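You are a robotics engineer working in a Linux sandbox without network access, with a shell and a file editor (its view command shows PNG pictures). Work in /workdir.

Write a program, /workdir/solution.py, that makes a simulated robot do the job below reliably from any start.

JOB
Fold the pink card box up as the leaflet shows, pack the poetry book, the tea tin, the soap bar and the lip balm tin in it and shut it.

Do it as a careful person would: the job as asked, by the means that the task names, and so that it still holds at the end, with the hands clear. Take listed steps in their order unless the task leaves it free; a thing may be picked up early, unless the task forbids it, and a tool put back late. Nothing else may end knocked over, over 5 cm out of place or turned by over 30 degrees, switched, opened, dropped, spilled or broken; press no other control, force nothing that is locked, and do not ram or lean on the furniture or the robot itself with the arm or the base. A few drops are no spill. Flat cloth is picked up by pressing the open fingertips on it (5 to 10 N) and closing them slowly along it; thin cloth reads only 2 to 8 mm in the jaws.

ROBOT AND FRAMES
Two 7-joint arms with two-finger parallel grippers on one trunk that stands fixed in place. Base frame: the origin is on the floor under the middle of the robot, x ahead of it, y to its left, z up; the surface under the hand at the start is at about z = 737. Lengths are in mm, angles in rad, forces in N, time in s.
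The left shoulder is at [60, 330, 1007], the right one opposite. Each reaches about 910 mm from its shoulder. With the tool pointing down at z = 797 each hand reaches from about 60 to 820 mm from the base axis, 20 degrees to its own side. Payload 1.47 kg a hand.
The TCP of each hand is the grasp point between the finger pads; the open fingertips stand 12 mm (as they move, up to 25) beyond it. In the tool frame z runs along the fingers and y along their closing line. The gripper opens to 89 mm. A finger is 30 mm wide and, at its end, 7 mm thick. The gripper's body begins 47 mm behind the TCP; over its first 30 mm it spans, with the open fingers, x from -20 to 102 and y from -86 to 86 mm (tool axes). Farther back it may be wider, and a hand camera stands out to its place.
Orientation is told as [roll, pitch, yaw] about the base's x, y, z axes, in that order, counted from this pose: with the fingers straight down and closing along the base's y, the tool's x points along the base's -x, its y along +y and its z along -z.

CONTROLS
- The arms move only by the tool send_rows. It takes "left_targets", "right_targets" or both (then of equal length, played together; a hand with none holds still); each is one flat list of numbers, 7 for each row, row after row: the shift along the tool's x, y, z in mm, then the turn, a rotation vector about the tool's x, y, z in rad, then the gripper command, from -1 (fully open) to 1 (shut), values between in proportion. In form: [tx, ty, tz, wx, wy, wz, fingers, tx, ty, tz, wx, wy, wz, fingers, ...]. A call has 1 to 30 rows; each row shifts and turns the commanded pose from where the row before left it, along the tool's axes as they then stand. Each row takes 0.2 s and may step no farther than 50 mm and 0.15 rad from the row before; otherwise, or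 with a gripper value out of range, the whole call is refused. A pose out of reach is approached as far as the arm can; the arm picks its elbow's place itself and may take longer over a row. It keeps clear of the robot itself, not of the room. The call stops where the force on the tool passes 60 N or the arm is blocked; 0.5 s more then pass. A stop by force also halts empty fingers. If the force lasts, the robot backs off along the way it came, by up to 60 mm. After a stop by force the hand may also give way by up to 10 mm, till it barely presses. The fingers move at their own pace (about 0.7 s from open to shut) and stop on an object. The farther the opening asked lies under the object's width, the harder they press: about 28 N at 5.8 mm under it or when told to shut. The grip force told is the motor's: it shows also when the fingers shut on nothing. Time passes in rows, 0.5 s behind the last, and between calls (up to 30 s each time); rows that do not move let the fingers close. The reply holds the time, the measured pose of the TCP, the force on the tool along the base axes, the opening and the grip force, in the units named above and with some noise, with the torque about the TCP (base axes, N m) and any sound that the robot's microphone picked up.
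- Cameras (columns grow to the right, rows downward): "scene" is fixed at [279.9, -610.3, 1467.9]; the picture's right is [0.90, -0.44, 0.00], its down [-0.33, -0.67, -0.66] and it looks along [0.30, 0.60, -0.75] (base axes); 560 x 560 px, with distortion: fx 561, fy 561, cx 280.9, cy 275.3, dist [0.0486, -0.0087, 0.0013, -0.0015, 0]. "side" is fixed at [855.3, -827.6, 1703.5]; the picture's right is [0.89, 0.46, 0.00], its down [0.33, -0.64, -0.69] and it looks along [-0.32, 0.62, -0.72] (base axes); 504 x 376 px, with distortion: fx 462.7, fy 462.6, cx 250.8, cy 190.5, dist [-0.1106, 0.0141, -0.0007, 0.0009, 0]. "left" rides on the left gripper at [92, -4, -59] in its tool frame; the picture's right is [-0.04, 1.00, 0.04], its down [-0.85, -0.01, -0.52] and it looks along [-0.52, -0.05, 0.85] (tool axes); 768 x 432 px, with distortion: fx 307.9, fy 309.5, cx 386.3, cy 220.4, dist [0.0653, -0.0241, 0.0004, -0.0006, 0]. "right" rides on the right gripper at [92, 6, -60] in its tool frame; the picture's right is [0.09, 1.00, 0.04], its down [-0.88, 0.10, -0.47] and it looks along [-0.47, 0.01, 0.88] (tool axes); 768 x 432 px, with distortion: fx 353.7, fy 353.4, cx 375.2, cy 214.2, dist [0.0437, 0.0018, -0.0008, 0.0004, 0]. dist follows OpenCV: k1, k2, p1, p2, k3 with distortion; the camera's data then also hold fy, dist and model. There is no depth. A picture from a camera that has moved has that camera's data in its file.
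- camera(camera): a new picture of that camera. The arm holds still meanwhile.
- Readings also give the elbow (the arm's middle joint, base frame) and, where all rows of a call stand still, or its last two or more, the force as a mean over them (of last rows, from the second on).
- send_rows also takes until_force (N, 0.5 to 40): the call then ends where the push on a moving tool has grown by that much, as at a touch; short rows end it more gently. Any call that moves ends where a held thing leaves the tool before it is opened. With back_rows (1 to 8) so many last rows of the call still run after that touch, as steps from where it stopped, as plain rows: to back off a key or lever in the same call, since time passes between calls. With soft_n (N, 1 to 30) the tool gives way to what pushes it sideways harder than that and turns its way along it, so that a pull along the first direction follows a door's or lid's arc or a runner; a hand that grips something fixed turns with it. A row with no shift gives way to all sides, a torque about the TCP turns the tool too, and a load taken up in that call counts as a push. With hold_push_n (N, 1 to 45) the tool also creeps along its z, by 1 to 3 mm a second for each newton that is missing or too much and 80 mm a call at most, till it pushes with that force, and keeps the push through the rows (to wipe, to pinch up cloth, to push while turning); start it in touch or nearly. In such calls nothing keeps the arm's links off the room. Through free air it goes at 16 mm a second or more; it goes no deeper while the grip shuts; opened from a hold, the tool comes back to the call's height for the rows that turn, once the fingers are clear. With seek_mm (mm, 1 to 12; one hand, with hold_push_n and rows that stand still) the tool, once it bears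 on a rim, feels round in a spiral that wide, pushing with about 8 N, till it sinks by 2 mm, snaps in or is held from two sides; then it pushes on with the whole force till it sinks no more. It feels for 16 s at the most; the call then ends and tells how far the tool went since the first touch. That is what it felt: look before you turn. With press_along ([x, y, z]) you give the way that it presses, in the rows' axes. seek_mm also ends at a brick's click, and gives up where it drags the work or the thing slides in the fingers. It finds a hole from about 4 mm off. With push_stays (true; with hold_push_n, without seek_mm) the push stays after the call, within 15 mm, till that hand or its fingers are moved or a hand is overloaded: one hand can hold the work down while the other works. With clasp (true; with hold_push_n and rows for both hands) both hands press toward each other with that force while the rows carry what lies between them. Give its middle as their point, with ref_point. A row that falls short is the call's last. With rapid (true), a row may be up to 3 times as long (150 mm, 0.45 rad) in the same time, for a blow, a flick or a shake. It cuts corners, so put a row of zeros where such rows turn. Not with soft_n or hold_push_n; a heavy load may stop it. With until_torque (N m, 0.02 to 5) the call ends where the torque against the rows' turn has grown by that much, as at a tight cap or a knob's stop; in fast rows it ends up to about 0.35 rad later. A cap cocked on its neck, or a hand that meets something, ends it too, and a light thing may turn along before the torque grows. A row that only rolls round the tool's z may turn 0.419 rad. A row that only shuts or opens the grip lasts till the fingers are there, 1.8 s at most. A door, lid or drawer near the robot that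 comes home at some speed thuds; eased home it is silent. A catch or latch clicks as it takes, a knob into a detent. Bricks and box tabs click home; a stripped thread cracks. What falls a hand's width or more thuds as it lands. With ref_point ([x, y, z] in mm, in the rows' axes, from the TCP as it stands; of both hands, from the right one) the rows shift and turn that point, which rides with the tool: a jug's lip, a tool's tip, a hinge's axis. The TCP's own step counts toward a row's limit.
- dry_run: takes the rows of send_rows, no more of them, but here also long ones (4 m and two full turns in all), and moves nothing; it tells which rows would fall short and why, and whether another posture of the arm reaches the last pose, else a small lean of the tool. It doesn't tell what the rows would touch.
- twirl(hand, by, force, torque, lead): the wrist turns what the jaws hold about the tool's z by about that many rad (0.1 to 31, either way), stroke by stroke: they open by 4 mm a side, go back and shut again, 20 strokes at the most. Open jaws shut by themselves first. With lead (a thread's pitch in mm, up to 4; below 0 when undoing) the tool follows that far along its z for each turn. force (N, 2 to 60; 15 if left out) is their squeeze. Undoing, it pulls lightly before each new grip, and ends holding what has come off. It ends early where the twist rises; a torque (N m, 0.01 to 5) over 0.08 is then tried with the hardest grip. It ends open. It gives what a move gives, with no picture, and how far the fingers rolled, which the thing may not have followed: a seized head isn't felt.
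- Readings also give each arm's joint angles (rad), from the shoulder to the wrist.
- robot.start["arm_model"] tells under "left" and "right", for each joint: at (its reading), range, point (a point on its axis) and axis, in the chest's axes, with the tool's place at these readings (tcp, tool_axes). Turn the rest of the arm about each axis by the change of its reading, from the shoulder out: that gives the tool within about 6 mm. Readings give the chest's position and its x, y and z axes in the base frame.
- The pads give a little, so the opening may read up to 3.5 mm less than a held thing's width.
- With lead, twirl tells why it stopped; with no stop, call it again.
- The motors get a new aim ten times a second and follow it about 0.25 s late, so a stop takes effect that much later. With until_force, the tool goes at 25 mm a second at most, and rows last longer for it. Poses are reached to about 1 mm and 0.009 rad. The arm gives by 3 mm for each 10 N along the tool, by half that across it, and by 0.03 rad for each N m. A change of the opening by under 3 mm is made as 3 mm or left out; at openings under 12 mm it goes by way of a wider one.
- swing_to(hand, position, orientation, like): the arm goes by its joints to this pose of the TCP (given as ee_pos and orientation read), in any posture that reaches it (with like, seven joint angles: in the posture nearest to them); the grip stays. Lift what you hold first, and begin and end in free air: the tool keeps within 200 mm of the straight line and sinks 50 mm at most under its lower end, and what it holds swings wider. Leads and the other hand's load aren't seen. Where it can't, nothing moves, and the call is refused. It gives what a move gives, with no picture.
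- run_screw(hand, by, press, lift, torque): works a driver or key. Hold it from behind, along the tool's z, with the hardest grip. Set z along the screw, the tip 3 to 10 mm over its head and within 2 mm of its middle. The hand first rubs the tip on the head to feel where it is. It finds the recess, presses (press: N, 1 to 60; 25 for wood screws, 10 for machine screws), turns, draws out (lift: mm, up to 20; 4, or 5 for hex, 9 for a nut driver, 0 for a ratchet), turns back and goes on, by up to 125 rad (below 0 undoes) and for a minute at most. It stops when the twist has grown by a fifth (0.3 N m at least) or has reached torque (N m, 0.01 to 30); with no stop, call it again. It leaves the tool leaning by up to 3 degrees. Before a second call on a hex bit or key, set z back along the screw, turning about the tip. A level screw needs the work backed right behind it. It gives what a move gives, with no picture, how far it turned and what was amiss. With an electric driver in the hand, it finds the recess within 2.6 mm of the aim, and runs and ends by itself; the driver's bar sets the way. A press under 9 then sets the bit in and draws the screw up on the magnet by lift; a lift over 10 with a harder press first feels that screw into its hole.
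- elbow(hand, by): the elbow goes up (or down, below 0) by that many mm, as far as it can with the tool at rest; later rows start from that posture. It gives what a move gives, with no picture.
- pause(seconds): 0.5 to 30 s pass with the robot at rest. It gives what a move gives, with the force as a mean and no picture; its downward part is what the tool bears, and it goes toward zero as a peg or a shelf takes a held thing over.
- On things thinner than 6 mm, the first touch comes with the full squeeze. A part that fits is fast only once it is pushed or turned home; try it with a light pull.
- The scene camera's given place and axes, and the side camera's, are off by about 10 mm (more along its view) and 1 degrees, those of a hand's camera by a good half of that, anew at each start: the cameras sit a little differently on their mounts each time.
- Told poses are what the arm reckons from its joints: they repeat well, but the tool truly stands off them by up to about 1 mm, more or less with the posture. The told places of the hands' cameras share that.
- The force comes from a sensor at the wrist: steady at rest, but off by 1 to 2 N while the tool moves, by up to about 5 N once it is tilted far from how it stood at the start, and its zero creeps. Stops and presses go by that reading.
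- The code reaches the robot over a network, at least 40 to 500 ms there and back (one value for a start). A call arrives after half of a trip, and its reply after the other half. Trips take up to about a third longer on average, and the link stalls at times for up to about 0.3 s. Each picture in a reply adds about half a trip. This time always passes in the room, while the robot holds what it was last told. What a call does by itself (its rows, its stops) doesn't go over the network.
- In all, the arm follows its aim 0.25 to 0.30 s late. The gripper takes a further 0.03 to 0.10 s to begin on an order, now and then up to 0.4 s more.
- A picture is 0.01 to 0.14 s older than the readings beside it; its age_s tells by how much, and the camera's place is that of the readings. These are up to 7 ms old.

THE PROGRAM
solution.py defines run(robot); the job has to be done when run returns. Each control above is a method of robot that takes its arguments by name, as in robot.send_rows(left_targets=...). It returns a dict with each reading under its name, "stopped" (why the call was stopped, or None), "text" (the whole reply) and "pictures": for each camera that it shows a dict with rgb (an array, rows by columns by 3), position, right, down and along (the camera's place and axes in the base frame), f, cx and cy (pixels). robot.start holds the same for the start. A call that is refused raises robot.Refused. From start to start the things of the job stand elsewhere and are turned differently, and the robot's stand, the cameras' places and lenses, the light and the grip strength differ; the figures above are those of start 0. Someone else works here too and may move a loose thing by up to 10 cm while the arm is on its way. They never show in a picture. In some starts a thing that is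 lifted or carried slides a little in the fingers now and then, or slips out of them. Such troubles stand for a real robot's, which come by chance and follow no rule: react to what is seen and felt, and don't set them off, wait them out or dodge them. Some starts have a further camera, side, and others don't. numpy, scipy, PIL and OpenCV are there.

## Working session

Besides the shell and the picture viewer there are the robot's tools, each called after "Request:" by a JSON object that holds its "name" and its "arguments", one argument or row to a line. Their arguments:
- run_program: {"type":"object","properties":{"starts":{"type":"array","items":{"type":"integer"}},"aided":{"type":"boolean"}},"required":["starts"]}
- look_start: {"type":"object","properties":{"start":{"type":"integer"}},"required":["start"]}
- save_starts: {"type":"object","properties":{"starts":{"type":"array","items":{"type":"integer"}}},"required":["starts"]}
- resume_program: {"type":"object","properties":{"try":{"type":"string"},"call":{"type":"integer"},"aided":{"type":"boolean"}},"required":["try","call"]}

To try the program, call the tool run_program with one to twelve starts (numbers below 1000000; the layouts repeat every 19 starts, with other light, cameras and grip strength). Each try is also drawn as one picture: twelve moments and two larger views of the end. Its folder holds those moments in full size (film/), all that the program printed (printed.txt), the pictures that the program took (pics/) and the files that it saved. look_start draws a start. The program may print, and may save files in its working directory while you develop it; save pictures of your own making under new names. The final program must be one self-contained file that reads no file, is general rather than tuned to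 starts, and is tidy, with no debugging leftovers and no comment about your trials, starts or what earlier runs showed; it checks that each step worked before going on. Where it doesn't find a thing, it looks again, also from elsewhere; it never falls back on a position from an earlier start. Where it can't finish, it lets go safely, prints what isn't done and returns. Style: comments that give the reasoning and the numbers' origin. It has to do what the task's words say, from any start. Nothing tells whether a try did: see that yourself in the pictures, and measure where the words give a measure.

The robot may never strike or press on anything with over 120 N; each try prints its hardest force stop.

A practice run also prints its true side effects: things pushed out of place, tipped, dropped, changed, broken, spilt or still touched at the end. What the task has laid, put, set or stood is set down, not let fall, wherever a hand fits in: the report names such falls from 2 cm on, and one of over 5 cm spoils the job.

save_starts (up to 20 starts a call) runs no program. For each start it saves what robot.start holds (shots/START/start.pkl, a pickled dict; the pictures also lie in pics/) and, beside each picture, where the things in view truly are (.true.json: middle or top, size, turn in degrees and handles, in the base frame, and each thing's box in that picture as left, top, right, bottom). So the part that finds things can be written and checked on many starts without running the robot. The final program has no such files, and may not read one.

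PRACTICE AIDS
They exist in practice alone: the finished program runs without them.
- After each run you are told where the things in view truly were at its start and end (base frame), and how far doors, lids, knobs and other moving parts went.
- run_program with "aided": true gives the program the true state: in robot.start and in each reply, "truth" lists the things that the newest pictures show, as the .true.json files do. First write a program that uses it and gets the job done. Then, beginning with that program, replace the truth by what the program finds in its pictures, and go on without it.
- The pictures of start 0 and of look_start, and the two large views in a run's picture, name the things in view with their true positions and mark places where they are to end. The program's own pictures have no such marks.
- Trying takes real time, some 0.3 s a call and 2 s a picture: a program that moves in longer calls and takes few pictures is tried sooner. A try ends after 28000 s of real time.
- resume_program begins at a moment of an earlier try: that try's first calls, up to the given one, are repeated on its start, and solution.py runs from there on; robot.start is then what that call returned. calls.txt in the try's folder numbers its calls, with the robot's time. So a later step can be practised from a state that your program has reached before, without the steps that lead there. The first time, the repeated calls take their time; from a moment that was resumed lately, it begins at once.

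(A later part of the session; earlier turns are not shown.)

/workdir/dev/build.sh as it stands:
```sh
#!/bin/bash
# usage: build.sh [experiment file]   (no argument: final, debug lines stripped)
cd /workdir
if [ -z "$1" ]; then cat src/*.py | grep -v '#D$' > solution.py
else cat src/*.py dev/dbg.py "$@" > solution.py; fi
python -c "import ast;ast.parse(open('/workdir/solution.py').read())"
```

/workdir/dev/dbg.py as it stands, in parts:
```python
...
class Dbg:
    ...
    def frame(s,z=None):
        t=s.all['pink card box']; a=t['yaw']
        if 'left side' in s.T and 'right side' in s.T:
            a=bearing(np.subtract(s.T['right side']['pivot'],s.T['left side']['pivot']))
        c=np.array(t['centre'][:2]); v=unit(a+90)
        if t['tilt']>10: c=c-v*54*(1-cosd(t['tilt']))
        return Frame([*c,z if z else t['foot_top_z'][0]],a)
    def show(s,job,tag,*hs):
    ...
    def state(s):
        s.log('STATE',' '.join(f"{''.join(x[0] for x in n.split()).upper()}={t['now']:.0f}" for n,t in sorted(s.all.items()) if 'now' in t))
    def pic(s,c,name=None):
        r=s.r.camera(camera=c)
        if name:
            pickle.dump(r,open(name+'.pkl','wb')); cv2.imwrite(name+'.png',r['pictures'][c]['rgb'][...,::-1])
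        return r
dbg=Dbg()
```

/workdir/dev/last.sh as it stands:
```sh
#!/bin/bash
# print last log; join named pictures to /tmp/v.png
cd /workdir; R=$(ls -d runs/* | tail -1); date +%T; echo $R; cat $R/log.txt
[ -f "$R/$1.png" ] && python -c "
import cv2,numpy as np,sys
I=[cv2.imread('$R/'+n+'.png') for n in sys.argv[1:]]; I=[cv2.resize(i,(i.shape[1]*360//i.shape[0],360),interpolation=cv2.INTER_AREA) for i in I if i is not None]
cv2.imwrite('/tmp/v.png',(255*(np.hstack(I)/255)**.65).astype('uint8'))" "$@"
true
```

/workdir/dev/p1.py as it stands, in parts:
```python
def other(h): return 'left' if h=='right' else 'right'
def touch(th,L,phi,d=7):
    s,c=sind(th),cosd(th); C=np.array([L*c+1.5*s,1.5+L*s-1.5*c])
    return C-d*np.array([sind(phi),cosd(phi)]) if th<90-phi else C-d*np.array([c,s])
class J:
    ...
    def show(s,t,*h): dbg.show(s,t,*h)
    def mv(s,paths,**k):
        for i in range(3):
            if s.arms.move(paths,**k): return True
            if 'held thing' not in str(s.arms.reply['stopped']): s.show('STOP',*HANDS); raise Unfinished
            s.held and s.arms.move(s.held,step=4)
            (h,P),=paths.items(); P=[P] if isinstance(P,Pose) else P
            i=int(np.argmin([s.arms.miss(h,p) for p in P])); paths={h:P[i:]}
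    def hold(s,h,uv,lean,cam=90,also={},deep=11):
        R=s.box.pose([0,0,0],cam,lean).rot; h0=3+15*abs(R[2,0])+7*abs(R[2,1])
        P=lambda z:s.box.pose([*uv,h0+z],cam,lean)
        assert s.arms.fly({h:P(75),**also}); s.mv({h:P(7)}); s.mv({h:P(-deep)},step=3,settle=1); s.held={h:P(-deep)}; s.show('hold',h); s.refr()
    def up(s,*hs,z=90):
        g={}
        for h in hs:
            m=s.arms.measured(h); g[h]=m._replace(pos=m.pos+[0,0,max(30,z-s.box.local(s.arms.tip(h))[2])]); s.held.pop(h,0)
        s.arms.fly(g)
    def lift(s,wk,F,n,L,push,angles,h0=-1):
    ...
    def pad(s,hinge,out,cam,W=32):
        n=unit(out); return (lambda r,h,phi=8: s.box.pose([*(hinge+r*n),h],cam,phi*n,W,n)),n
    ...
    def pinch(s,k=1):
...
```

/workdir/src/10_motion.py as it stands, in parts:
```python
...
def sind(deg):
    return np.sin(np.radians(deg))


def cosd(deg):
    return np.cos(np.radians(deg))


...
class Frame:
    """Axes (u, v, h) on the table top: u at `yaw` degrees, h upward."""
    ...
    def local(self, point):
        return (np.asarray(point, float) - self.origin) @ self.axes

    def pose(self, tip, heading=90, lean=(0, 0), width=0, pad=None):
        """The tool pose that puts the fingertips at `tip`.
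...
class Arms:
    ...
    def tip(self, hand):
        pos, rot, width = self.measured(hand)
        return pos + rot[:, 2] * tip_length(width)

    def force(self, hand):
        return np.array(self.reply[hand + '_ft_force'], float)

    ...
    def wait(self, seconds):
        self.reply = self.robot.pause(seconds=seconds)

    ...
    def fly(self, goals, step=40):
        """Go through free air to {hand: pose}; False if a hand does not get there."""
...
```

```bash
cd /workdir && dev/last.sh h w s
```

```text
20:27:16
runs/024_start14
[5] rolled r tip[ 21. -18.7 43. ] F[12.1 -8.8 43. ] w0.0 FW=92 IW=57 LBE=74 LFE=108 LS=85 RBE=73 RFE=108 RS=85 WT=45 box[ 0.1 -1. 1.4] -94 0
[6] slide r tip[ 22.3 -13.7 14.5] F[0.3 2. 2.7] w0.0 FW=86 IW=84 LFE=89 LS=87 RFE=89 RS=87 WT=57 box[ 0.1 -1. 1.4] -94 0
[7] pin r tip[22. -9.9 4.3] F[ 3.3 -1.7 16. ] w0.0 WT=52 box[ 0.1 -2. 1.4] -94 0
  fly miss {'left': np.float64(16.7)}
[10] up r tip[20.1 -9.8 4.4] F[ 2.2 -2.2 17. ] w0.0 FW=83 IW=81 WT=49 box[-1.7 -4.1 1.4] -93 0
[13] down l tip[-60.3 -39.4 8.4] F[ 0.1 -0.1 -0.2] w49.9 box[0. 0. 1.4] -93 0
[14] w36 g12.3 l tip[-60.5 -39.4 7.8] F[-0. 0.7 -2.2] w42.0 IW=94 WT=37 box[-1. -0.1 1.4] -93 0
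[15] w28 g25.3 l tip[-60.1 -41.4 8.4] F[ 0.5 3.5 -5.6] w39.6 IW=111 WT=20 box[-0.9 -1.1 2.4] -92 0
[16] w22 g24.6 l tip[-60.9 -43.6 8.3] F[ 0.6 5.4 -5.6] w39.6 box[-1.9 -2.1 2.4] -92 0
[17] w16 g24.6 l tip[-60.7 -45.5 8.4] F[ 0.8 7.6 -6.6] w39.6 IW=113 WT=18 box[-2.8 -4.2 2.4] -91 0
[18] w10 g24.6 l tip[-60.7 -47.4 8.5] F[ 1.1 9.2 -7.7] w39.1 box[-2.7 -5.2 2.4] -91 0
[19] w0 g24.1 l tip[-60.9 -47.9 7.8] F[ 1. 9.1 -7.1] w39.1 box[-2.7 -5.2 1.4] -91 0
[20] wait l tip[-60.9 -48.2 7.6] F[ 1. 8.7 -7.2] w39.1 box[-2.7 -5.2 1.4] -91 0
STATE BW=0 FW=84 IW=115 LBE=74 LFE=89 LLW=0 LS=88 L=-0 RBE=73 RFE=89 RS=88 WT=18
```

```bash
cd /workdir
cat > dev/e2.py <<'E'
def run(robot):
    s=J(robot,731.6); wk='right'; k=1; cam=0
    t=s.box.local(s.arms.tip(wk)); s.show('start',wk)
    P=lambda v,h,l=0:s.box.pose([k*22,v,h],cam,(k*l,0))
    for v in np.arange(t[1]-4,-62,-4):
        s.mv({wk:P(v,t[2])},step=4,settle=1); s.show(f'v{v:.0f}',wk)
        if np.linalg.norm(s.arms.force(wk))>13: break
    dbg.pic('left','h0')
    v=s.box.local(s.arms.tip(wk))[1]+4
    s.mv({wk:[P(v,10,3),P(v,2,8),P(v,-5,8)]},step=3,settle=1); s.show('pin',wk); s.held[wk]=P(v,-5,8)
    s.pinch(); dbg.state()
E
dev/build.sh dev/p1.py dev/e2.py
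```

```text
(no output)
```

Request:
{"name": "resume_program", "arguments": {
  "try": "runs/023_start14",
  "call": 84,
  "aided": true
}}

```text
start 14: the program ran to its end; ended at 220 s after 25 calls; force stops 0; side effects: reader box is still touched; reader box front is still touched; reader box inner is still touched; picture: runs/025_start14/film.png
truly, at the start (base frame, mm): pink card box middle [434.0, 17.0, 733.0], turned -95.0 degrees; poetry book middle [488.0, -271.0, 740.0], turned -93.0 degrees; pink card box inside top [435.0, 17.0, 735.0], turned -95.0 degrees; tea tin middle [659.0, 208.0, 740.0], turned 95.0 degrees; soap bar middle [429.0, 266.0, 740.0], turned -145.0 degrees; lip balm tin middle [322.0, -209.0, 740.0], turned -20.0 degrees; pink card box right back ear middle [497.0, -117.0, 733.0], turned to 0.0 degrees (shut 90.0, open 0.0); pink card box right lid wing middle [571.0, -113.0, 733.0], turned to 0.0 degrees (shut 90.0, open 0.0); small bulb middle [466.0, -440.0, 756.0], turned -142.0 degrees; pink card box right side middle [422.0, -110.0, 733.0], turned to 0.0 degrees (shut 90.0, open 0.0); pink card box left side middle [445.0, 145.0, 733.0], turned to 0.0 degrees (shut 90.0, open 0.0); pink card box left back ear middle [520.0, 138.0, 733.0], turned to 0.0 degrees (shut 90.0, open 0.0); pink card box left front ear middle [368.0, 152.0, 733.0], turned to -0.0 degrees (shut 90.0, open 0.0); battery middle [493.0, -475.0, 749.0], turned -142.0 degrees; pink card box right front ear middle [345.0, -103.0, 733.0], turned to -0.0 degrees (shut 90.0, open 0.0); pink card box left lid wing middle [592.0, 121.0, 733.0], turned to 0.0 degrees (shut 90.0, open 0.0)
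truly, at the end (base frame, mm): pink card box middle [434.0, 16.0, 733.0], turned -98.0 degrees; poetry book middle [488.0, -271.0, 740.0], turned -93.0 degrees; pink card box inside top [436.0, 16.0, 735.0], turned -98.0 degrees; tea tin middle [659.0, 208.0, 740.0], turned 95.0 degrees; soap bar middle [429.0, 266.0, 740.0], turned -145.0 degrees; lip balm tin middle [322.0, -209.0, 740.0], turned -20.0 degrees; pink card box left front ear middle [394.0, 102.0, 755.0], turned to 89.6 degrees (shut 90.0, open 0.0); pink card box inner wall middle [387.0, 22.0, 757.0], turned to 108.3 degrees (shut 90.0, open 0.0); pink card box front wall middle [380.0, 23.0, 755.0], turned to 89.9 degrees (shut 90.0, open 0.0); pink card box wall top middle [384.0, 23.0, 777.0], turned to 72.0 degrees (shut 90.0, open 0.0); pink card box right front ear middle [373.0, -56.0, 755.0], turned to 89.6 degrees (shut 90.0, open 0.0); pink card box left side middle [448.0, 122.0, 755.0], turned to 90.0 degrees (shut 90.0, open 0.0); pink card box right side middle [420.0, -90.0, 755.0], turned to 89.9 degrees (shut 90.0, open 0.0); pink card box right back ear middle [480.0, -74.0, 755.0], turned to 73.3 degrees (shut 90.0, open 0.0); pink card box back wall middle [509.0, 6.0, 733.0], turned to 0.0 degrees (shut 90.0, open 0.0); pink card box left back ear middle [502.0, 91.0, 755.0], turned to 73.5 degrees (shut 90.0, open 0.0)
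truly, parts that move: pink card box right back ear turns from 90 (shut) to 0 (open) degrees: 0 at the start, 0 to 73.4 on the way, 73.3 at the end; pink card box right lid wing turns from 90 (shut) to 0 (open) degrees: 0 at the start, 0 to 0 on the way, 0 at the end; pink card box right side turns from 90 (shut) to 0 (open) degrees: 0 at the start, 0 to 90 on the way, 89.9 at the end; pink card box left side turns from 90 (shut) to 0 (open) degrees: 0 at the start, 0 to 90 on the way, 90 at the end; pink card box left back ear turns from 90 (shut) to 0 (open) degrees: 0 at the start, 0 to 73.5 on the way, 73.5 at the end; pink card box left front ear turns from 90 (shut) to 0 (open) degrees: -0 at the start, -0 to 110.8 on the way, 89.6 at the end; pink card box right front ear turns from 90 (shut) to 0 (open) degrees: -0 at the start, -0 to 110.9 on the way, 89.6 at the end; pink card box left lid wing turns from 90 (shut) to 0 (open) degrees: 0 at the start, 0 to 0 on the way, 0 at the end
```

```bash
cd /workdir && dev/last.sh h w s
```

```text
20:32:04
runs/025_start14
[1] start r tip[ 19.1 -21.4 21. ] F[-1.2 3. 4.4] w0.0 FW=88 IW=50 LBE=74 LFE=89 LS=89 RBE=73 RFE=89 RS=89 WT=93 box[0. 0. 1.4] -94 0
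[2] v-25 r tip[ 20.9 -23.8 21. ] F[-3.6 5.3 2.6] w0.0 box[ 0.1 -2. 1.4] -95 0
[3] v-29 r tip[ 21.5 -26.4 21.1] F[-3.8 7.6 1.9] w0.0 box[ 1.3 -3.9 1.4] -95 0
[4] v-33 r tip[ 22.3 -29.6 21.2] F[-3.2 9. 0.8] w0.0 box[ 1.4 -5.9 1.4] -96 0
[5] v-37 r tip[ 22.3 -32.7 21.1] F[-2.6 10.4 0.5] w0.0 IW=53 box[ 2.6 -7.8 1.4] -97 0
[6] v-41 r tip[ 22.7 -36.5 20.8] F[-2.9 11.3 -0.4] w0.0 IW=58 WT=95 box[ 2.7 -9.8 1.4] -98 0
[7] v-45 r tip[ 22.4 -39.9 20.5] F[-2.8 12.8 -1. ] w0.0 IW=62 box[ 2.8 -10.8 1.4] -99 0
[9] pin r tip[ 22.4 -32.6 4.3] F[ 4.2 0.8 22.7] w0.0 IW=60 WT=97 box[ 2.8 -10.8 1.4] -99 0
  fly miss {'left': np.float64(16.6)}
[12] up r tip[ 20.2 -33. 4.2] F[ 1.7 0.6 22.1] w0.0 box[ -0.1 -12. 1.4] -98 0
[15] down l tip[-59.4 -39.6 9.3] F[ 0.2 -0.2 -0.2] w49.9 box[0. 0. 1.4] -98 0
[16] w36 g0.1 l tip[-59.1 -39.3 9. ] F[-0.1 -0.3 -0.5] w36.0 box[0. 0. 1.4] -98 0
[17] w28 g0.1 l tip[-59.2 -43.4 9. ] F[ 0. -0.2 -0.3] w28.1 box[-0.1 1. 1.4] -98 0
[18] w22 g7.2 l tip[-59.4 -45. 9.3] F[ 0.7 2.8 -0.3] w25.2 box[-0.8 -1.1 1.4] -98 0
[19] w16 g11.7 l tip[-59.6 -47.8 9.3] F[-0.6 2.1 -0.3] w20.4 IW=83 WT=82 box[-0.8 -1.1 1.4] -98 0
[20] w10 g8.2 l tip[-59.5 -51. 9.6] F[-1.1 2.4 1. ] w13.7 IW=104 WT=71 box[-0.8 -1.1 1.4] -98 0
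[21] w0 g28.3 l tip[-59.1 -52.8 9.5] F[-1.5 1.7 1. ] w9.2 FW=90 IW=109 box[-0.8 -1.1 1.4] -98 0
[22] wait l tip[-59.1 -52.8 9.5] F[-1.4 1.8 0.8] w9.2 box[-0.8 -1.1 1.4] -98 0
STATE BW=0 FW=90 IW=108 LBE=74 LFE=90 LS=90 RBE=73 RFE=90 RS=90 WT=72
```

View /tmp/v.png

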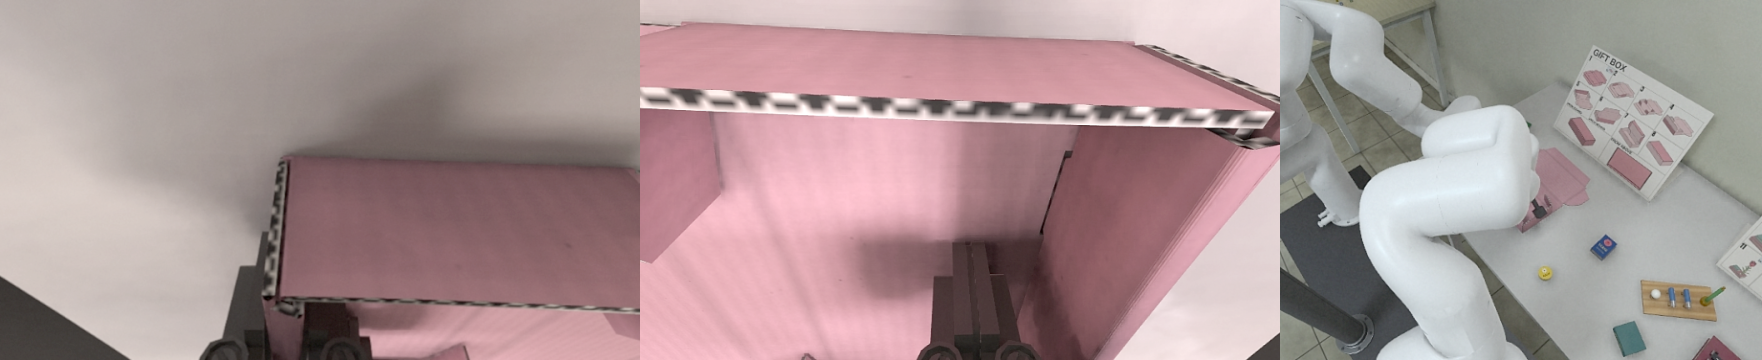

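```bash
cd /workdir && tail -5 runs/025_start14/calls.txt && python -c "
import pickle
r=pickle.load(open('runs/025_start14/h.pkl','rb')); print(r.keys()); print(r['text'])"
cat > dev/e2.py <<'E'
def run(robot):
    s=J(robot,731.6); k=1; ho='left'; cam=180
    print(s.arms.reply['text'])
    t=s.box.local(s.arms.tip(ho))
    P=lambda w,h:s.box.pose([t[0],t[1],h],cam,(-k*14,0),w)
    s.mv({ho:P(26,9.5)},settle=4); s.show('open',ho); s.arms.wait(2); s.show('w',ho)
    s.mv({ho:P(26,60)},step=10); s.mv({ho:P(0,60)},settle=4); s.show('up',ho)
    for h in (52,48,44,40):
        s.mv({ho:P(0,h)},step=3,settle=2); s.show(f'h{h}',ho)
    print(s.arms.reply['text'])
    s.up(ho); s.show('free'); s.up('right'); s.arms.wait(3); s.show('free'); dbg.state()
    dbg.pic('right','w'); dbg.pic('left','h'); dbg.pic('side','s')
E
dev/build.sh dev/p1.py dev/e2.py
```

```text
105 217.0 s send_rows
106 219.6 s pause
107 219.7 s camera
108 219.9 s camera
109 220.1 s camera
dict_keys(['stopped', 'text', 'taken', 'truth', 'pictures'])
taken
```

Request:
{"name": "resume_program", "arguments": {
  "try": "runs/025_start14",
  "call": 106,
  "aided": true
}}

```text
start 14: the program ran to its end; ended at 242 s after 17 calls; force stops 0; side effects: none; picture: runs/026_start14/film.png
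truly, at the start (base frame, mm): pink card box middle [434.0, 17.0, 733.0], turned -95.0 degrees; poetry book middle [488.0, -271.0, 740.0], turned -93.0 degrees; pink card box inside top [435.0, 17.0, 735.0], turned -95.0 degrees; tea tin middle [659.0, 208.0, 740.0], turned 95.0 degrees; soap bar middle [429.0, 266.0, 740.0], turned -145.0 degrees; lip balm tin middle [322.0, -209.0, 740.0], turned -20.0 degrees; pink card box right back ear middle [497.0, -117.0, 733.0], turned to 0.0 degrees (shut 90.0, open 0.0); pink card box right lid wing middle [571.0, -113.0, 733.0], turned to 0.0 degrees (shut 90.0, open 0.0); small bulb middle [466.0, -440.0, 756.0], turned -142.0 degrees; pink card box right side middle [422.0, -110.0, 733.0], turned to 0.0 degrees (shut 90.0, open 0.0); pink card box left side middle [445.0, 145.0, 733.0], turned to 0.0 degrees (shut 90.0, open 0.0); pink card box left back ear middle [520.0, 138.0, 733.0], turned to 0.0 degrees (shut 90.0, open 0.0); pink card box left front ear middle [368.0, 152.0, 733.0], turned to -0.0 degrees (shut 90.0, open 0.0); battery middle [493.0, -475.0, 749.0], turned -142.0 degrees; pink card box right front ear middle [345.0, -103.0, 733.0], turned to -0.0 degrees (shut 90.0, open 0.0); pink card box left lid wing middle [592.0, 121.0, 733.0], turned to 0.0 degrees (shut 90.0, open 0.0)
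truly, at the end (base frame, mm): pink card box middle [430.0, 13.0, 733.0], turned -98.0 degrees; poetry book middle [488.0, -271.0, 740.0], turned -93.0 degrees; pink card box inside top [432.0, 13.0, 735.0], turned -98.0 degrees; tea tin middle [659.0, 208.0, 740.0], turned 95.0 degrees; soap bar middle [429.0, 266.0, 740.0], turned -145.0 degrees; lip balm tin middle [322.0, -209.0, 740.0], turned -20.0 degrees; pink card box wall top middle [380.0, 20.0, 776.0], turned to 90.8 degrees (shut 90.0, open 0.0); pink card box left front ear middle [390.0, 98.0, 755.0], turned to 89.5 degrees (shut 90.0, open 0.0); pink card box inner wall middle [384.0, 19.0, 755.0], turned to 88.3 degrees (shut 90.0, open 0.0); pink card box front wall middle [376.0, 20.0, 755.0], turned to 89.3 degrees (shut 90.0, open 0.0); pink card box left side middle [444.0, 119.0, 755.0], turned to 90.0 degrees (shut 90.0, open 0.0); pink card box right front ear middle [369.0, -59.0, 755.0], turned to 89.5 degrees (shut 90.0, open 0.0); pink card box right side middle [416.0, -93.0, 755.0], turned to 89.9 degrees (shut 90.0, open 0.0); pink card box right back ear middle [477.0, -77.0, 755.0], turned to 73.3 degrees (shut 90.0, open 0.0); pink card box left back ear middle [498.0, 88.0, 755.0], turned to 73.5 degrees (shut 90.0, open 0.0); pink card box back wall middle [505.0, 3.0, 733.0], turned to 0.0 degrees (shut 90.0, open 0.0)
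truly, parts that move: pink card box right back ear turns from 90 (shut) to 0 (open) degrees: 0 at the start, 0 to 73.4 on the way, 73.3 at the end; pink card box right lid wing turns from 90 (shut) to 0 (open) degrees: 0 at the start, 0 to 0 on the way, 0 at the end; pink card box right side turns from 90 (shut) to 0 (open) degrees: 0 at the start, 0 to 90 on the way, 89.9 at the end; pink card box left side turns from 90 (shut) to 0 (open) degrees: 0 at the start, 0 to 90 on the way, 90 at the end; pink card box left back ear turns from 90 (shut) to 0 (open) degrees: 0 at the start, 0 to 73.5 on the way, 73.5 at the end; pink card box left front ear turns from 90 (shut) to 0 (open) degrees: -0 at the start, -0 to 90.2 on the way, 89.5 at the end; pink card box right front ear turns from 90 (shut) to 0 (open) degrees: -0 at the start, -0 to 90.2 on the way, 89.5 at the end; pink card box left lid wing turns from 90 (shut) to 0 (open) degrees: 0 at the start, 0 to 0 on the way, 0 at the end
time: 219.6
left_ee_pos: [392.3, 87.5, 765.1]
left_orientation: [-0.003, -0.251, -1.709]
left_ft_force: [2.0, 1.1, 0.8]
left_mean force: [1.69, 0.92, 1.55]
left_wrist_torque: [-0.26, -0.06, 0.15]
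left_width: 9.2
left_grasp_force: 27.6
left_joint angles: [1.546, 0.342, -0.937, 2.468, 1.023, 0.586, 1.182]
left_elbow: [105.0, 204.0, 1273.0]
right_ee_pos: [411.2, -6.2, 759.7]
right_orientation: [-0.009, -0.136, 1.499]
right_ft_force: [-1.3, -1.1, 23.0]
right_mean force: [-1.2, -0.96, 22.72]
right_wrist_torque: [-0.25, 0.03, -0.02]
right_width: 0.0
right_grasp_force: 22.1
right_joint angles: [1.326, 0.426, -0.572, 2.269, 0.689, 0.494, 1.84]
right_elbow: [127.1, -181.0, 1255.9]
chest position: [-0.4, -0.2, 1007.0]
chest axes: [[1.0, 0.0, 0.0003], [0.0, 1.0, 0.0], [-0.0003, 0.0, 1.0]]
time: 233.8
left_ee_pos: [393.8, 86.6, 804.1]
left_orientation: [0.004, -0.236, -1.707]
left_ft_force: [-8.6, 5.1, 30.2]
left_mean force: [-8.62, 5.16, 30.26]
left_wrist_torque: [0.42, 0.18, 0.08]
left_width: 0.0
left_grasp_force: 22.5
left_joint angles: [1.695, 0.183, -1.107, 2.496, 0.731, 0.576, 1.414]
left_elbow: [97.0, 249.1, 1290.9]
right_ee_pos: [411.3, -6.3, 759.7]
right_orientation: [-0.01, -0.138, 1.499]
right_ft_force: [-0.2, -0.4, 21.7]
right_mean force: [-0.16, -0.57, 21.79]
right_wrist_torque: [-0.26, -0.04, -0.04]
right_width: 0.0
right_grasp_force: 22.0
right_joint angles: [1.326, 0.426, -0.572, 2.269, 0.691, 0.492, 1.838]
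right_elbow: [126.9, -180.0, 1254.9]
left joints allow a turn about the tool's z of: [4.538, -1.92]
chest position: [-0.9, -0.1, 1007.0]
chest axes: [[1.0, 0.0, 0.0009], [0.0, 1.0, 0.0], [-0.0009, 0.0, 1.0]]
```

```bash
cd /workdir && dev/last.sh h w s; cat $(ls -d runs/* | tail -1)/printed.txt | cut -c1-200
```

```text
21:01:35
runs/026_start14
[2] open l tip[-59.3 -51.6 8.2] F[ 0. -0.2 -0.4] w26.4 FW=90 IW=101 LBE=74 LFE=90 LS=90 RBE=73 RFE=90 RS=90 WT=78 box[0. 0. 1.4] -98 0
[3] w l tip[-59.3 -51.5 8.2] F[ 0.1 0.1 -0.4] w26.4 box[0. 0. 1.4] -98 0
[5] up l tip[-59.2 -51.4 59.6] F[ 0.1 -0.3 -0.5] w0.0 box[0. 0. 1.4] -98 0
[6] h52 l tip[-59.5 -51.2 51.3] F[ 0.1 -0.3 -0.4] w0.0 box[0. 0. 1.4] -98 0
  [7] TEXT heard: click, click
[7] h48 l tip[-59.2 -50. 50. ] F[-1. -1.6 6.9] w0.0 IW=98 WT=81 box[0. 0. 1.4] -98 0
[8] h44 l tip[-59.1 -49.5 49.5] F[-2. -4.6 17.6] w0.0 IW=95 WT=84 box[0. 0. 1.4] -98 0
[9] h40 l tip[-59.1 -49. 48.9] F[-3.9 -9.2 30.2] w0.0 IW=88 WT=91 box[0. 0. 1.4] -98 0
[10] free box[0. 0. 1.4] -98 0
  fly miss {'right': np.float64(14.7)}
[14] free box[ 3.5 -3.6 1.4] -98 0
STATE BW=0 FW=89 IW=88 LBE=74 LFE=90 LS=90 RBE=73 RFE=90 RS=90 WT=91
time: 219.6
left_ee_pos: [392.3, 87.5, 765.1]
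left_orientation: [-0.003, -0.251, -1.709]
left_ft_force: [2.0, 1.1, 0.8]
left_mean force: [1.69, 0.92, 1.55]
left_wrist_torque: [-0.26, -0.06, 0.15]
left_width: 9.2
left_grasp_force: 27.6
left_joint angles: [1.546, 0.342, -0.937, 2.468, 1.023, 0.586, 1.182]
left_elbow: [105.0, 204.0, 1273.0]
right_ee_pos: [411.2, -6.2, 759.7]
right_orientation: [-0.009, -0.136, 1.499]
right_ft_force: [-1.3, -1.1, 23.0]
right_mean force: [-1.2, -0.96, 22.72]
right_wrist_torque: [-0.25, 0.03, -0.02]
right_width: 0.0
right_grasp_force: 22.1
right_joint angles: [1.326, 0.426, -0.572, 2.269, 0.689, 0.494, 1.84]
right_elbow: [127.1, -181.0, 1255.9]
chest position: [-0.4, -0.2, 1007.0]
chest axes: [[1.0, 0.0, 0.0003], [0.0, 1.0, 0.0], [-0.0003, 0.0, 1.0]]
time: 233.8
left_ee_pos: [393.8, 86.6, 804.1]
left_orientation: [0.004, -0.236, -1.707]
left_ft_force: [-8.6, 5.1, 30.2]
left_mean force: [-8.62, 5.16, 30.26]
left_wrist_torque: [0.42, 0.18, 0.08]
left_width: 0.0
left_grasp_force: 22.5
left_joint angles: [1.695, 0.183, -1.107, 2.496, 0.731, 0.576, 1.414]
left_elbow: [97.0, 249.1, 1290.9]
right_ee_pos: [411.3, -6.3, 759.7]
right_orientation: [-0.01, -0.138, 1.499]
right_ft_force: [-0.2, -0.4, 21.7]
right_mean force: [-0.16, -0.57, 21.79]
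right_wrist_torque: [-0.26, -0.04, -0.04]
right_width: 0.0
right_grasp_force: 22.0
right_joint angles: [1.326, 0.426, -0.572, 2.269, 0.691, 0.492, 1.838]
right_elbow: [126.9, -180.0, 1254.9]
left joints allow a turn about the tool's z of: [4.538, -1.92]
chest position: [-0.9, -0.1, 1007.0]
chest axes: [[1.0, 0.0, 0.0009], [0.0, 1.0, 0.0], [-0.0009, 0.0, 1.0]]
```

```bash
cd /workdir
tail -2 runs/026_start14/calls.txt
cat >> dev/p1.py <<'E'
    def back(s,k=1):
        wk='right' if k>0 else 'left'; ho=other(wk); cam=90-90*k
        P=lambda v,h,l=-10:s.box.pose([k*35,v,h],cam,(0,l))
        s.hold(ho,(-k*45,155),(-k*5,5),also={wk:P(-80,80)})
        s.mv({wk:P(-80,22)},step=20)
        def R(a,x,y,back): # tray point x before the crease, y above it
            return np.array([54.2-x*cosd(a)+y*sind(a)-back,1.5+x*sind(a)+y*cosd(a)])
        for a,y in ((0,20),(5,20),(12,20),(20,20),(30,20),(40,20)):
            s.mv({wk:P(*R(a,110,y,-1))},step=5,settle=1); s.show(f'a{a}',wk)
E
cat > dev/e2.py <<'E'
def run(robot):
    s=J(robot,731.6); wk='right'; k=1
    def P(a,w,up=0,lift=0):
        x,y=54.2-22+up*sind(38),20.5+up*cosd(38)
        return s.box.pose([k*106.5,54.2-x*cosd(a)+y*sind(a),1.5+lift+x*sind(a)+y*cosd(a)],90,(0,a-38),w)
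    assert s.arms.fly({wk:P(0,30,70),'left':s.box.pose([-150,150,150])})
    s.mv({wk:P(0,30)},step=12); s.mv({wk:P(0,0)},settle=3); s.show('grip',wk)
    for a in (10,20,35,50,65,80,90,96):
        s.mv({wk:P(a,0,0,np.interp(a,[0,10,65,90],[0,6,6,0]))},step=5,spin=4,settle=1); s.show(f'a{a} T{np.array(s.arms.reply["right_wrist_torque"])@s.box.axes}',wk)
    s.arms.wait(6); s.show('held',wk); dbg.pic('side','s')
    for a in (75,60,52):
        s.mv({wk:P(a,0)},step=5,spin=4,settle=1); s.show(f'a{a}',wk)
    s.mv({wk:P(a,30)},settle=3); s.show('open',wk); s.mv({wk:P(a,30,70)},step=15); s.show('off',wk); dbg.pic('scene','h'); dbg.pic('left','w'); dbg.state()
E
dev/build.sh dev/p1.py dev/e2.py
```

```text
122 241.9 s camera
123 242.1 s camera
```

Request:
{"name": "resume_program", "arguments": {
  "try": "runs/026_start14",
  "call": 123,
  "aided": true
}}

```text
start 14: the program ran to its end; ended at 277 s after 21 calls; force stops 0; side effects: none; picture: runs/027_start14/film.png
truly, at the start (base frame, mm): pink card box middle [434.0, 17.0, 733.0], turned -95.0 degrees; poetry book middle [488.0, -271.0, 740.0], turned -93.0 degrees; pink card box inside top [435.0, 17.0, 735.0], turned -95.0 degrees; tea tin middle [659.0, 208.0, 740.0], turned 95.0 degrees; soap bar middle [429.0, 266.0, 740.0], turned -145.0 degrees; lip balm tin middle [322.0, -209.0, 740.0], turned -20.0 degrees; pink card box right back ear middle [497.0, -117.0, 733.0], turned to 0.0 degrees (shut 90.0, open 0.0); pink card box right lid wing middle [571.0, -113.0, 733.0], turned to 0.0 degrees (shut 90.0, open 0.0); small bulb middle [466.0, -440.0, 756.0], turned -142.0 degrees; pink card box right side middle [422.0, -110.0, 733.0], turned to 0.0 degrees (shut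 90.0, open 0.0); pink card box left side middle [445.0, 145.0, 733.0], turned to 0.0 degrees (shut 90.0, open 0.0); pink card box left back ear middle [520.0, 138.0, 733.0], turned to 0.0 degrees (shut 90.0, open 0.0); pink card box left front ear middle [368.0, 152.0, 733.0], turned to -0.0 degrees (shut 90.0, open 0.0); battery middle [493.0, -475.0, 749.0], turned -142.0 degrees; pink card box right front ear middle [345.0, -103.0, 733.0], turned to -0.0 degrees (shut 90.0, open 0.0); pink card box left lid wing middle [592.0, 121.0, 733.0], turned to 0.0 degrees (shut 90.0, open 0.0)
truly, at the end (base frame, mm): pink card box middle [463.0, 9.0, 733.0], turned -98.0 degrees; poetry book middle [488.0, -271.0, 740.0], turned -93.0 degrees; pink card box inside top [465.0, 8.0, 735.0], turned -98.0 degrees; tea tin middle [659.0, 208.0, 740.0], turned 95.0 degrees; soap bar middle [429.0, 266.0, 740.0], turned -145.0 degrees; lip balm tin middle [322.0, -209.0, 740.0], turned -20.0 degrees; pink card box right back ear middle [509.0, -82.0, 755.0], turned to 74.4 degrees (shut 90.0, open 0.0); pink card box right side middle [449.0, -97.0, 755.0], turned to 89.4 degrees (shut 90.0, open 0.0); pink card box right front ear middle [402.0, -63.0, 755.0], turned to 89.5 degrees (shut 90.0, open 0.0); pink card box right lid wing middle [592.0, -127.0, 756.0], turned to -0.2 degrees (shut 90.0, open 0.0); pink card box left lid wing middle [623.0, 105.0, 756.0], turned to 0.3 degrees (shut 90.0, open 0.0); pink card box wall top middle [412.0, 15.0, 776.0], turned to 87.5 degrees (shut 90.0, open 0.0); pink card box back wall middle [538.0, -2.0, 738.0], turned to 12.0 degrees (shut 90.0, open 0.0); pink card box inner wall middle [416.0, 15.0, 755.0], turned to 91.6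 degrees (shut 90.0, open 0.0); pink card box left back ear middle [531.0, 84.0, 755.0], turned to 73.5 degrees (shut 90.0, open 0.0); pink card box front wall middle [409.0, 16.0, 755.0], turned to 89.3 degrees (shut 90.0, open 0.0)
truly, parts that move: pink card box right back ear turns from 90 (shut) to 0 (open) degrees: 0 at the start, 0 to 83.2 on the way, 74.4 at the end; pink card box right lid wing turns from 90 (shut) to 0 (open) degrees: 0 at the start, -0.2 to 0.3 on the way, -0.2 at the end; pink card box right side turns from 90 (shut) to 0 (open) degrees: 0 at the start, 0 to 90 on the way, 89.4 at the end; pink card box left side turns from 90 (shut) to 0 (open) degrees: 0 at the start, 0 to 90 on the way, 88.9 at the end; pink card box left back ear turns from 90 (shut) to 0 (open) degrees: 0 at the start, 0 to 83.1 on the way, 73.5 at the end; pink card box left front ear turns from 90 (shut) to 0 (open) degrees: -0 at the start, -0 to 90.2 on the way, 89.5 at the end; pink card box right front ear turns from 90 (shut) to 0 (open) degrees: -0 at the start, -0 to 90.2 on the way, 89.5 at the end; pink card box left lid wing turns from 90 (shut) to 0 (open) degrees: 0 at the start, 0 to 0.3 on the way, 0.3 at the end
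```

```bash
cd /workdir && dev/last.sh h w s
```

```text
21:05:30
runs/027_start14
[4] grip r tip[105.7 21.9 21.4] F[-0.2 -0.3 -1.6] w2.9 FW=89 IW=88 RBE=73 RFE=90 RS=90 WT=91 box[-1.1 0.9 1.4] -98 0
[5] a10 T[ 0.2 -0.1 -0.1] r tip[105.8 25.8 32.8] F[-0.3 -0.4 -1.7] w2.9 BW=5 L=4 box[-1.3 1.9 17.4] -98 10
[6] a20 T[ 0.4 -0. 0. ] r tip[105.6 31.2 37.9] F[-0.4 -0.2 0.8] w2.9 BW=10 L=9 box[-1.5 3.8 26.4] -97 20
[7] a35 T[ 0.7 0. -0.1] r tip[104.6 41. 45.6] F[ 0.3 -1.5 6.1] w2.9 BW=15 LBE=74 L=15 box[-2.6 11.8 39.4] -97 29
[8] a50 T[0.6 0.1 0.1] r tip[104.3 50.9 48.8] F[-1. -0.3 6.1] w3.1 BW=16 IW=90 LS=89 L=18 RBE=75 WT=89 box[-2.9 21.8 45.4] -97 34
[9] a65 T[0.5 0.1 0. ] r tip[104.6 60.3 48.7] F[ 0.5 -0.1 6.4] w3.1 BW=18 box[-2.2 32. 47.4] -97 36
[10] a80 T[0.3 0.1 0. ] r tip[104. 69.9 42.7] F[ 0.3 -0.6 7.7] w3.1 BW=20 L=13 RBE=77 box[-2.7 43. 40.4] -97 32
[11] a90 T[0.3 0.1 0.1] r tip[103.7 75.3 37.2] F[-0.7 -0.1 6.7] w3.1 BW=21 IW=92 L=8 WT=88 box[-3.5 49. 34.4] -97 29
[12] a96 T[0.3 0. 0. ] r tip[103.8 79.7 34.7] F[-1.1 1.1 6.9] w2.9 BW=34 RBE=83 box[-3. 53.1 34.4] -97 35
[13] held r tip[103.8 79.7 34.7] F[-0.9 0.6 7. ] w2.9 box[-3. 53.1 34.4] -97 35
[15] a75 r tip[106.2 65.6 36.9] F[ 0.2 -0.1 -1.2] w2.9 BW=14 L=4 RBE=77 box[-0.6 42.3 26.4] -98 15
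[16] a60 r tip[106.8 55.6 39.3] F[-0.4 0.1 -1.3] w2.9 box[ 0.2 36.3 23.4] -98 1
[17] a52 r tip[106.3 50.4 38.8] F[-0.5 -0.3 -1.1] w2.9 box[-0.4 33.2 19.4] -98 8
[18] open r tip[106.3 50.4 38.6] F[-0.4 -0.4 -0.8] w30.0 BW=12 RBE=74 box[-0.4 33.2 1.4] -98 0
[19] off r tip[106.8 67.3 107.7] F[-0.4 -0.2 -0.7] w30.0 box[-0.4 33.2 1.4] -98 0
STATE BW=12 FW=89 IW=92 LBE=74 LFE=90 LLW=0 LS=89 L=4 RBE=74 RFE=90 RLW=-0 RS=89 WT=88
```

View /tmp/v.png

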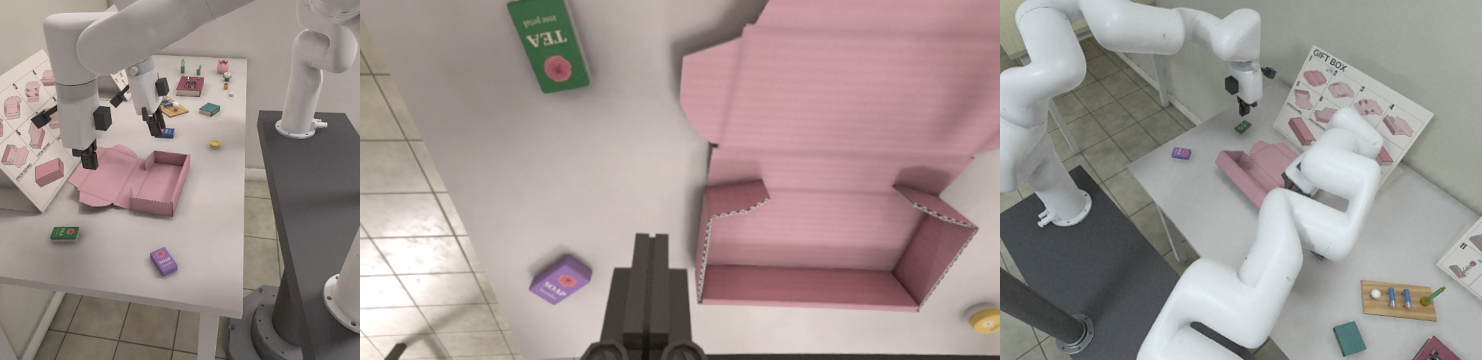

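```bash
cd /workdir && python - <<'E'
s=open('dev/p1.py').read()
s=s[:s.index("    def back(")]+'''    def rockpose(s,k,a,w,up=0,sink=0):
        x,y=54.2-14+up*sind(36),22.5+up*cosd(36)
        return s.box.pose([k*106.5,54.2-x*cosd(a)+y*sind(a),1.5-sink+x*sind(a)+y*cosd(a)],90,(0,a-36),w)
    def back(s,k=1):
        wk='right' if k>0 else 'left'; ho=other(wk); P=lambda *a:s.rockpose(k,*a)
        s.hold(ho,(-k*50,158),(-k*3,0),also={wk:P(0,30,70)})
        s.mv({wk:P(0,30)},step=12); s.mv({wk:P(0,0)},settle=3); s.show('grip',wk)
        for a in (20,40,60,75,90,96,102):
            p=P(a,0,0,1); p=p._replace(pos=p.pos+s.box.axes@[0,min(a/8,5),0],rot=P(min(a,92),0).rot)
            s.mv({wk:p},step=5,spin=4,settle=1); s.show(f'a{a} T{np.array(s.arms.reply[wk+"_wrist_torque"])@s.box.axes}',wk)
        s.arms.wait(6); s.show('held',wk); dbg.pic('side','s')
        for a in (75,60,50):
            s.mv({wk:P(a,0)},step=5,spin=4,settle=1); s.show(f'a{a}',wk)
        s.mv({wk:P(a,30)},settle=3); s.show('open',wk); s.mv({wk:P(a,30,70)},step=15); s.show('off',wk)
'''
open('dev/p1.py','w').write(s)
open('dev/e2.py','w').write('''def run(robot):
    s=J(robot,731.6); s.back(); dbg.pic('scene','h'); dbg.pic('right','w'); dbg.state()
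''')
E
dev/build.sh dev/p1.py dev/e2.py
```

```text
(no output)
```

Request:
{"name": "resume_program", "arguments": {
  "try": "runs/026_start14",
  "call": 123,
  "aided": true
}}

```text
start 14: the program ran to its end; ended at 281 s after 22 calls; force stops 0; side effects: reader box lid is still touched; picture: runs/028_start14/film.png
truly, at the start (base frame, mm): pink card box middle [434.0, 17.0, 733.0], turned -95.0 degrees; poetry book middle [488.0, -271.0, 740.0], turned -93.0 degrees; pink card box inside top [435.0, 17.0, 735.0], turned -95.0 degrees; tea tin middle [659.0, 208.0, 740.0], turned 95.0 degrees; soap bar middle [429.0, 266.0, 740.0], turned -145.0 degrees; lip balm tin middle [322.0, -209.0, 740.0], turned -20.0 degrees; pink card box right back ear middle [497.0, -117.0, 733.0], turned to 0.0 degrees (shut 90.0, open 0.0); pink card box right lid wing middle [571.0, -113.0, 733.0], turned to 0.0 degrees (shut 90.0, open 0.0); small bulb middle [466.0, -440.0, 756.0], turned -142.0 degrees; pink card box right side middle [422.0, -110.0, 733.0], turned to 0.0 degrees (shut 90.0, open 0.0); pink card box left side middle [445.0, 145.0, 733.0], turned to 0.0 degrees (shut 90.0, open 0.0); pink card box left back ear middle [520.0, 138.0, 733.0], turned to 0.0 degrees (shut 90.0, open 0.0); pink card box left front ear middle [368.0, 152.0, 733.0], turned to -0.0 degrees (shut 90.0, open 0.0); battery middle [493.0, -475.0, 749.0], turned -142.0 degrees; pink card box right front ear middle [345.0, -103.0, 733.0], turned to -0.0 degrees (shut 90.0, open 0.0); pink card box left lid wing middle [592.0, 121.0, 733.0], turned to 0.0 degrees (shut 90.0, open 0.0)
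truly, at the end (base frame, mm): pink card box middle [449.0, 11.0, 769.0], turned -97.0 degrees; poetry book middle [488.0, -271.0, 740.0], turned -93.0 degrees; pink card box inside top [451.0, 11.0, 769.0], turned -97.0 degrees; tea tin middle [659.0, 208.0, 740.0], turned 95.0 degrees; soap bar middle [429.0, 266.0, 740.0], turned -145.0 degrees; lip balm tin middle [322.0, -209.0, 740.0], turned -20.0 degrees; pink card box lid middle [581.0, -5.0, 733.0], turned to 0.0 degrees (shut 90.0, open 0.0); pink card box left lid wing middle [598.0, 111.0, 733.0], turned to 0.2 degrees (shut 90.0, open 0.0); pink card box lid flap middle [646.0, -14.0, 733.0], turned to 0.0 degrees (shut 90.0, open 0.0); pink card box right side middle [450.0, -97.0, 785.0], turned to 88.7 degrees (shut 90.0, open 0.0); pink card box left back ear middle [513.0, 87.0, 750.0], turned to 84.2 degrees (shut 90.0, open 0.0); pink card box right front ear middle [416.0, -65.0, 819.0], turned to 89.5 degrees (shut 90.0, open 0.0); pink card box back wall middle [511.0, 3.0, 733.0], turned to 41.4 degrees (shut 90.0, open 0.0); pink card box right back ear middle [493.0, -78.0, 750.0], turned to 84.3 degrees (shut 90.0, open 0.0); pink card box wall top middle [440.0, 12.0, 835.0], turned to 82.1 degrees (shut 90.0, open 0.0); pink card box inner wall middle [429.0, 14.0, 817.0], turned to 96.9 degrees (shut 90.0, open 0.0)
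truly, parts that move: pink card box right back ear turns from 90 (shut) to 0 (open) degrees: 0 at the start, 0 to 89.4 on the way, 84.3 at the end; pink card box right lid wing turns from 90 (shut) to 0 (open) degrees: 0 at the start, 0 to 0.4 on the way, 0.4 at the end; pink card box right side turns from 90 (shut) to 0 (open) degrees: 0 at the start, 0 to 90.1 on the way, 88.7 at the end; pink card box left side turns from 90 (shut) to 0 (open) degrees: 0 at the start, 0 to 90 on the way, 88.5 at the end; pink card box left back ear turns from 90 (shut) to 0 (open) degrees: 0 at the start, 0 to 89.4 on the way, 84.2 at the end; pink card box left front ear turns from 90 (shut) to 0 (open) degrees: -0 at the start, -0 to 89.5 on the way, 89.5 at the end; pink card box right front ear turns from 90 (shut) to 0 (open) degrees: -0 at the start, -0 to 89.8 on the way, 89.5 at the end; pink card box left lid wing turns from 90 (shut) to 0 (open) degrees: 0 at the start, 0 to 0.2 on the way, 0.2 at the end
```

```bash
cd /workdir && dev/last.sh h w s
```

```text
21:12:21
runs/028_start14
[4] hold l tip[-49.7 161.2 3.2] F[-1. -3.3 16.3] w0.0 FW=89 IW=88 LBE=74 RFE=90 RS=90 WT=91 box[0.6 3.1 1.4] -98 0
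[6] grip r tip[106.4 13.6 24. ] F[ 0.5 -0.3 -1.4] w2.9 RBE=73 box[-0.1 1. 1.4] -98 0
[7] a20 T[ 0.4 0. -0.1] r tip[107. 24. 39.2] F[ 4.9 -9.4 8.5] w3.1 BW=14 L=4 box[-0.7 5. 22.4] -98 19
[8] a40 T[0.1 0.2 0.1] r tip[108. 37.2 49.9] F[ 10.8 -16.6 16.7] w3.1 BW=19 IW=94 LBE=76 L=12 RBE=76 WT=84 box[ 1.3 12.3 39.4] -97 32
[9] a60 T[-0.4 0.1 0.5] r tip[107.9 53.4 46.6] F[ 5. -9. 3.4] w3.1 BW=49 IW=97 LBE=85 RBE=86 box[ 1.5 25.5 43.4] -96 50
[10] a75 T[-0.5 0.1 0.4] r tip[107.4 65.8 46.9] F[ 6.4 -7.9 5.9] w3.1 BW=65 LBE=87 RBE=87 box[ 1.8 37.6 50.4] -96 65
[11] a90 T[-0.6 -0. 0.3] r tip[107. 78.1 45.3] F[ 4.3 -5.2 8.2] w3.1 BW=80 LS=88 box[ 1. 50.6 54.4] -95 80
[12] a96 T[-1. -0.1 0.2] r tip[106.7 80.5 44.3] F[ 4.2 -8.5 12.8] w2.9 BW=83 LBE=89 RBE=89 box[ 0.5 53.6 55.4] -95 83
[13] a102 T[-1. -0.2 0.2] r tip[106.8 84.5 41.5] F[ 2.3 -5.4 17.3] w3.1 BW=88 box[ 0.8 58.7 55.4] -95 88
[14] held r tip[106.8 84.7 41.3] F[ 2.5 -5. 16.9] w3.1 box[ 0.8 58.7 55.4] -95 88
[16] a75 r tip[105.8 67.5 47.3] F[-1.2 3.3 -1.7] w2.9 BW=67 L=3 box[-0.6 40.3 55.4] -96 71
[17] a60 r tip[105.7 54.1 48.3] F[-2.5 3. -3.1] w2.9 BW=51 LBE=86 RBE=86 box[-0.8 27.2 49.4] -97 56
[18] a50 r tip[105.5 45.8 47.3] F[-2.5 2.6 -3.6] w2.9 BW=41 WT=82 box[-1.7 19. 44.4] -97 46
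[19] open r tip[106.6 45.4 47.5] F[-0.2 -0.2 -1. ] w30.0 box[-1.2 16. 37.4] -97 41
[20] off r tip[106.5 62.3 116. ] F[ 0.2 -0.4 -1. ] w30.0 box[-1.2 16. 37.4] -97 41
STATE BW=41 FW=89 IW=97 LBE=84 LFE=90 LLW=0 LS=88 L=0 LF=0 RBE=84 RFE=90 RLW=0 RS=89 WT=82
```

```bash
cd /workdir
cat >> dev/p1.py <<'E'
    def crease(s,wk,hinge,out,cam,L,push,o=178):
        F,n=s.pad(np.array(hinge),out,cam)
        assert s.arms.fly({wk:F(L+6,70)})
        assert s.lift(wk,F,n,L,push,(6,18,30,42,54))
        s.mv({wk:[F(L+3,.8*L,15),F(L+3,3,15)]},step=8); s.show('rel')
        T=lambda a:F(*np.maximum(touch(a,L,15,8),[-99,3]),np.interp(a,[90,140],[15,0]))
        s.mv({wk:[T(a) for a in np.linspace(20,100,6)]},step=6,settle=1); s.show('over100',wk)
        for a in (120,140,160,178,195):
            s.mv({wk:[T(a-10),T(a)]},step=4,settle=1); s.show(f'over{a}',wk)
        s.arms.wait(6); s.show('held',wk)
        s.mv({wk:[T(a) for a in (160,130,100,80)]+[F(20,60,15)]},step=10); s.show('rel'); s.arms.wait(5); s.show('rel5')
E
cat > dev/e2.py <<'E'
def run(robot):
    s=J(robot,731.6); s.box=Frame([431.3+3.2,12.4-.9,731.6],-97.4); s.show('x','left')
    s.crease('right',(103.5,158.5),0,90,29.5,11); dbg.pic('scene','h')
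    s.crease('right',(35,195.4),90,0,35,18); dbg.pic('scene','w'); dbg.pic('side','s'); dbg.state()
E
python - <<'E'
s=open('/workdir/dev/dbg.py').read()
s=s.replace("        if t['tilt']>10: c=c-v*54*(1-cosd(t['tilt']))\n","        if t['tilt']>10: c=c-v*54.2*(1-cosd(t['tilt']))\n")
open('/workdir/dev/dbg.py','w').write(s)
s=open('/workdir/dev/e2.py').read().replace("s.box=Frame([431.3+3.2,12.4-.9,731.6],-97.4); ","")
open('/workdir/dev/e2.py','w').write(s)
E
dev/build.sh dev/p1.py dev/e2.py
```

```text
(no output)
```

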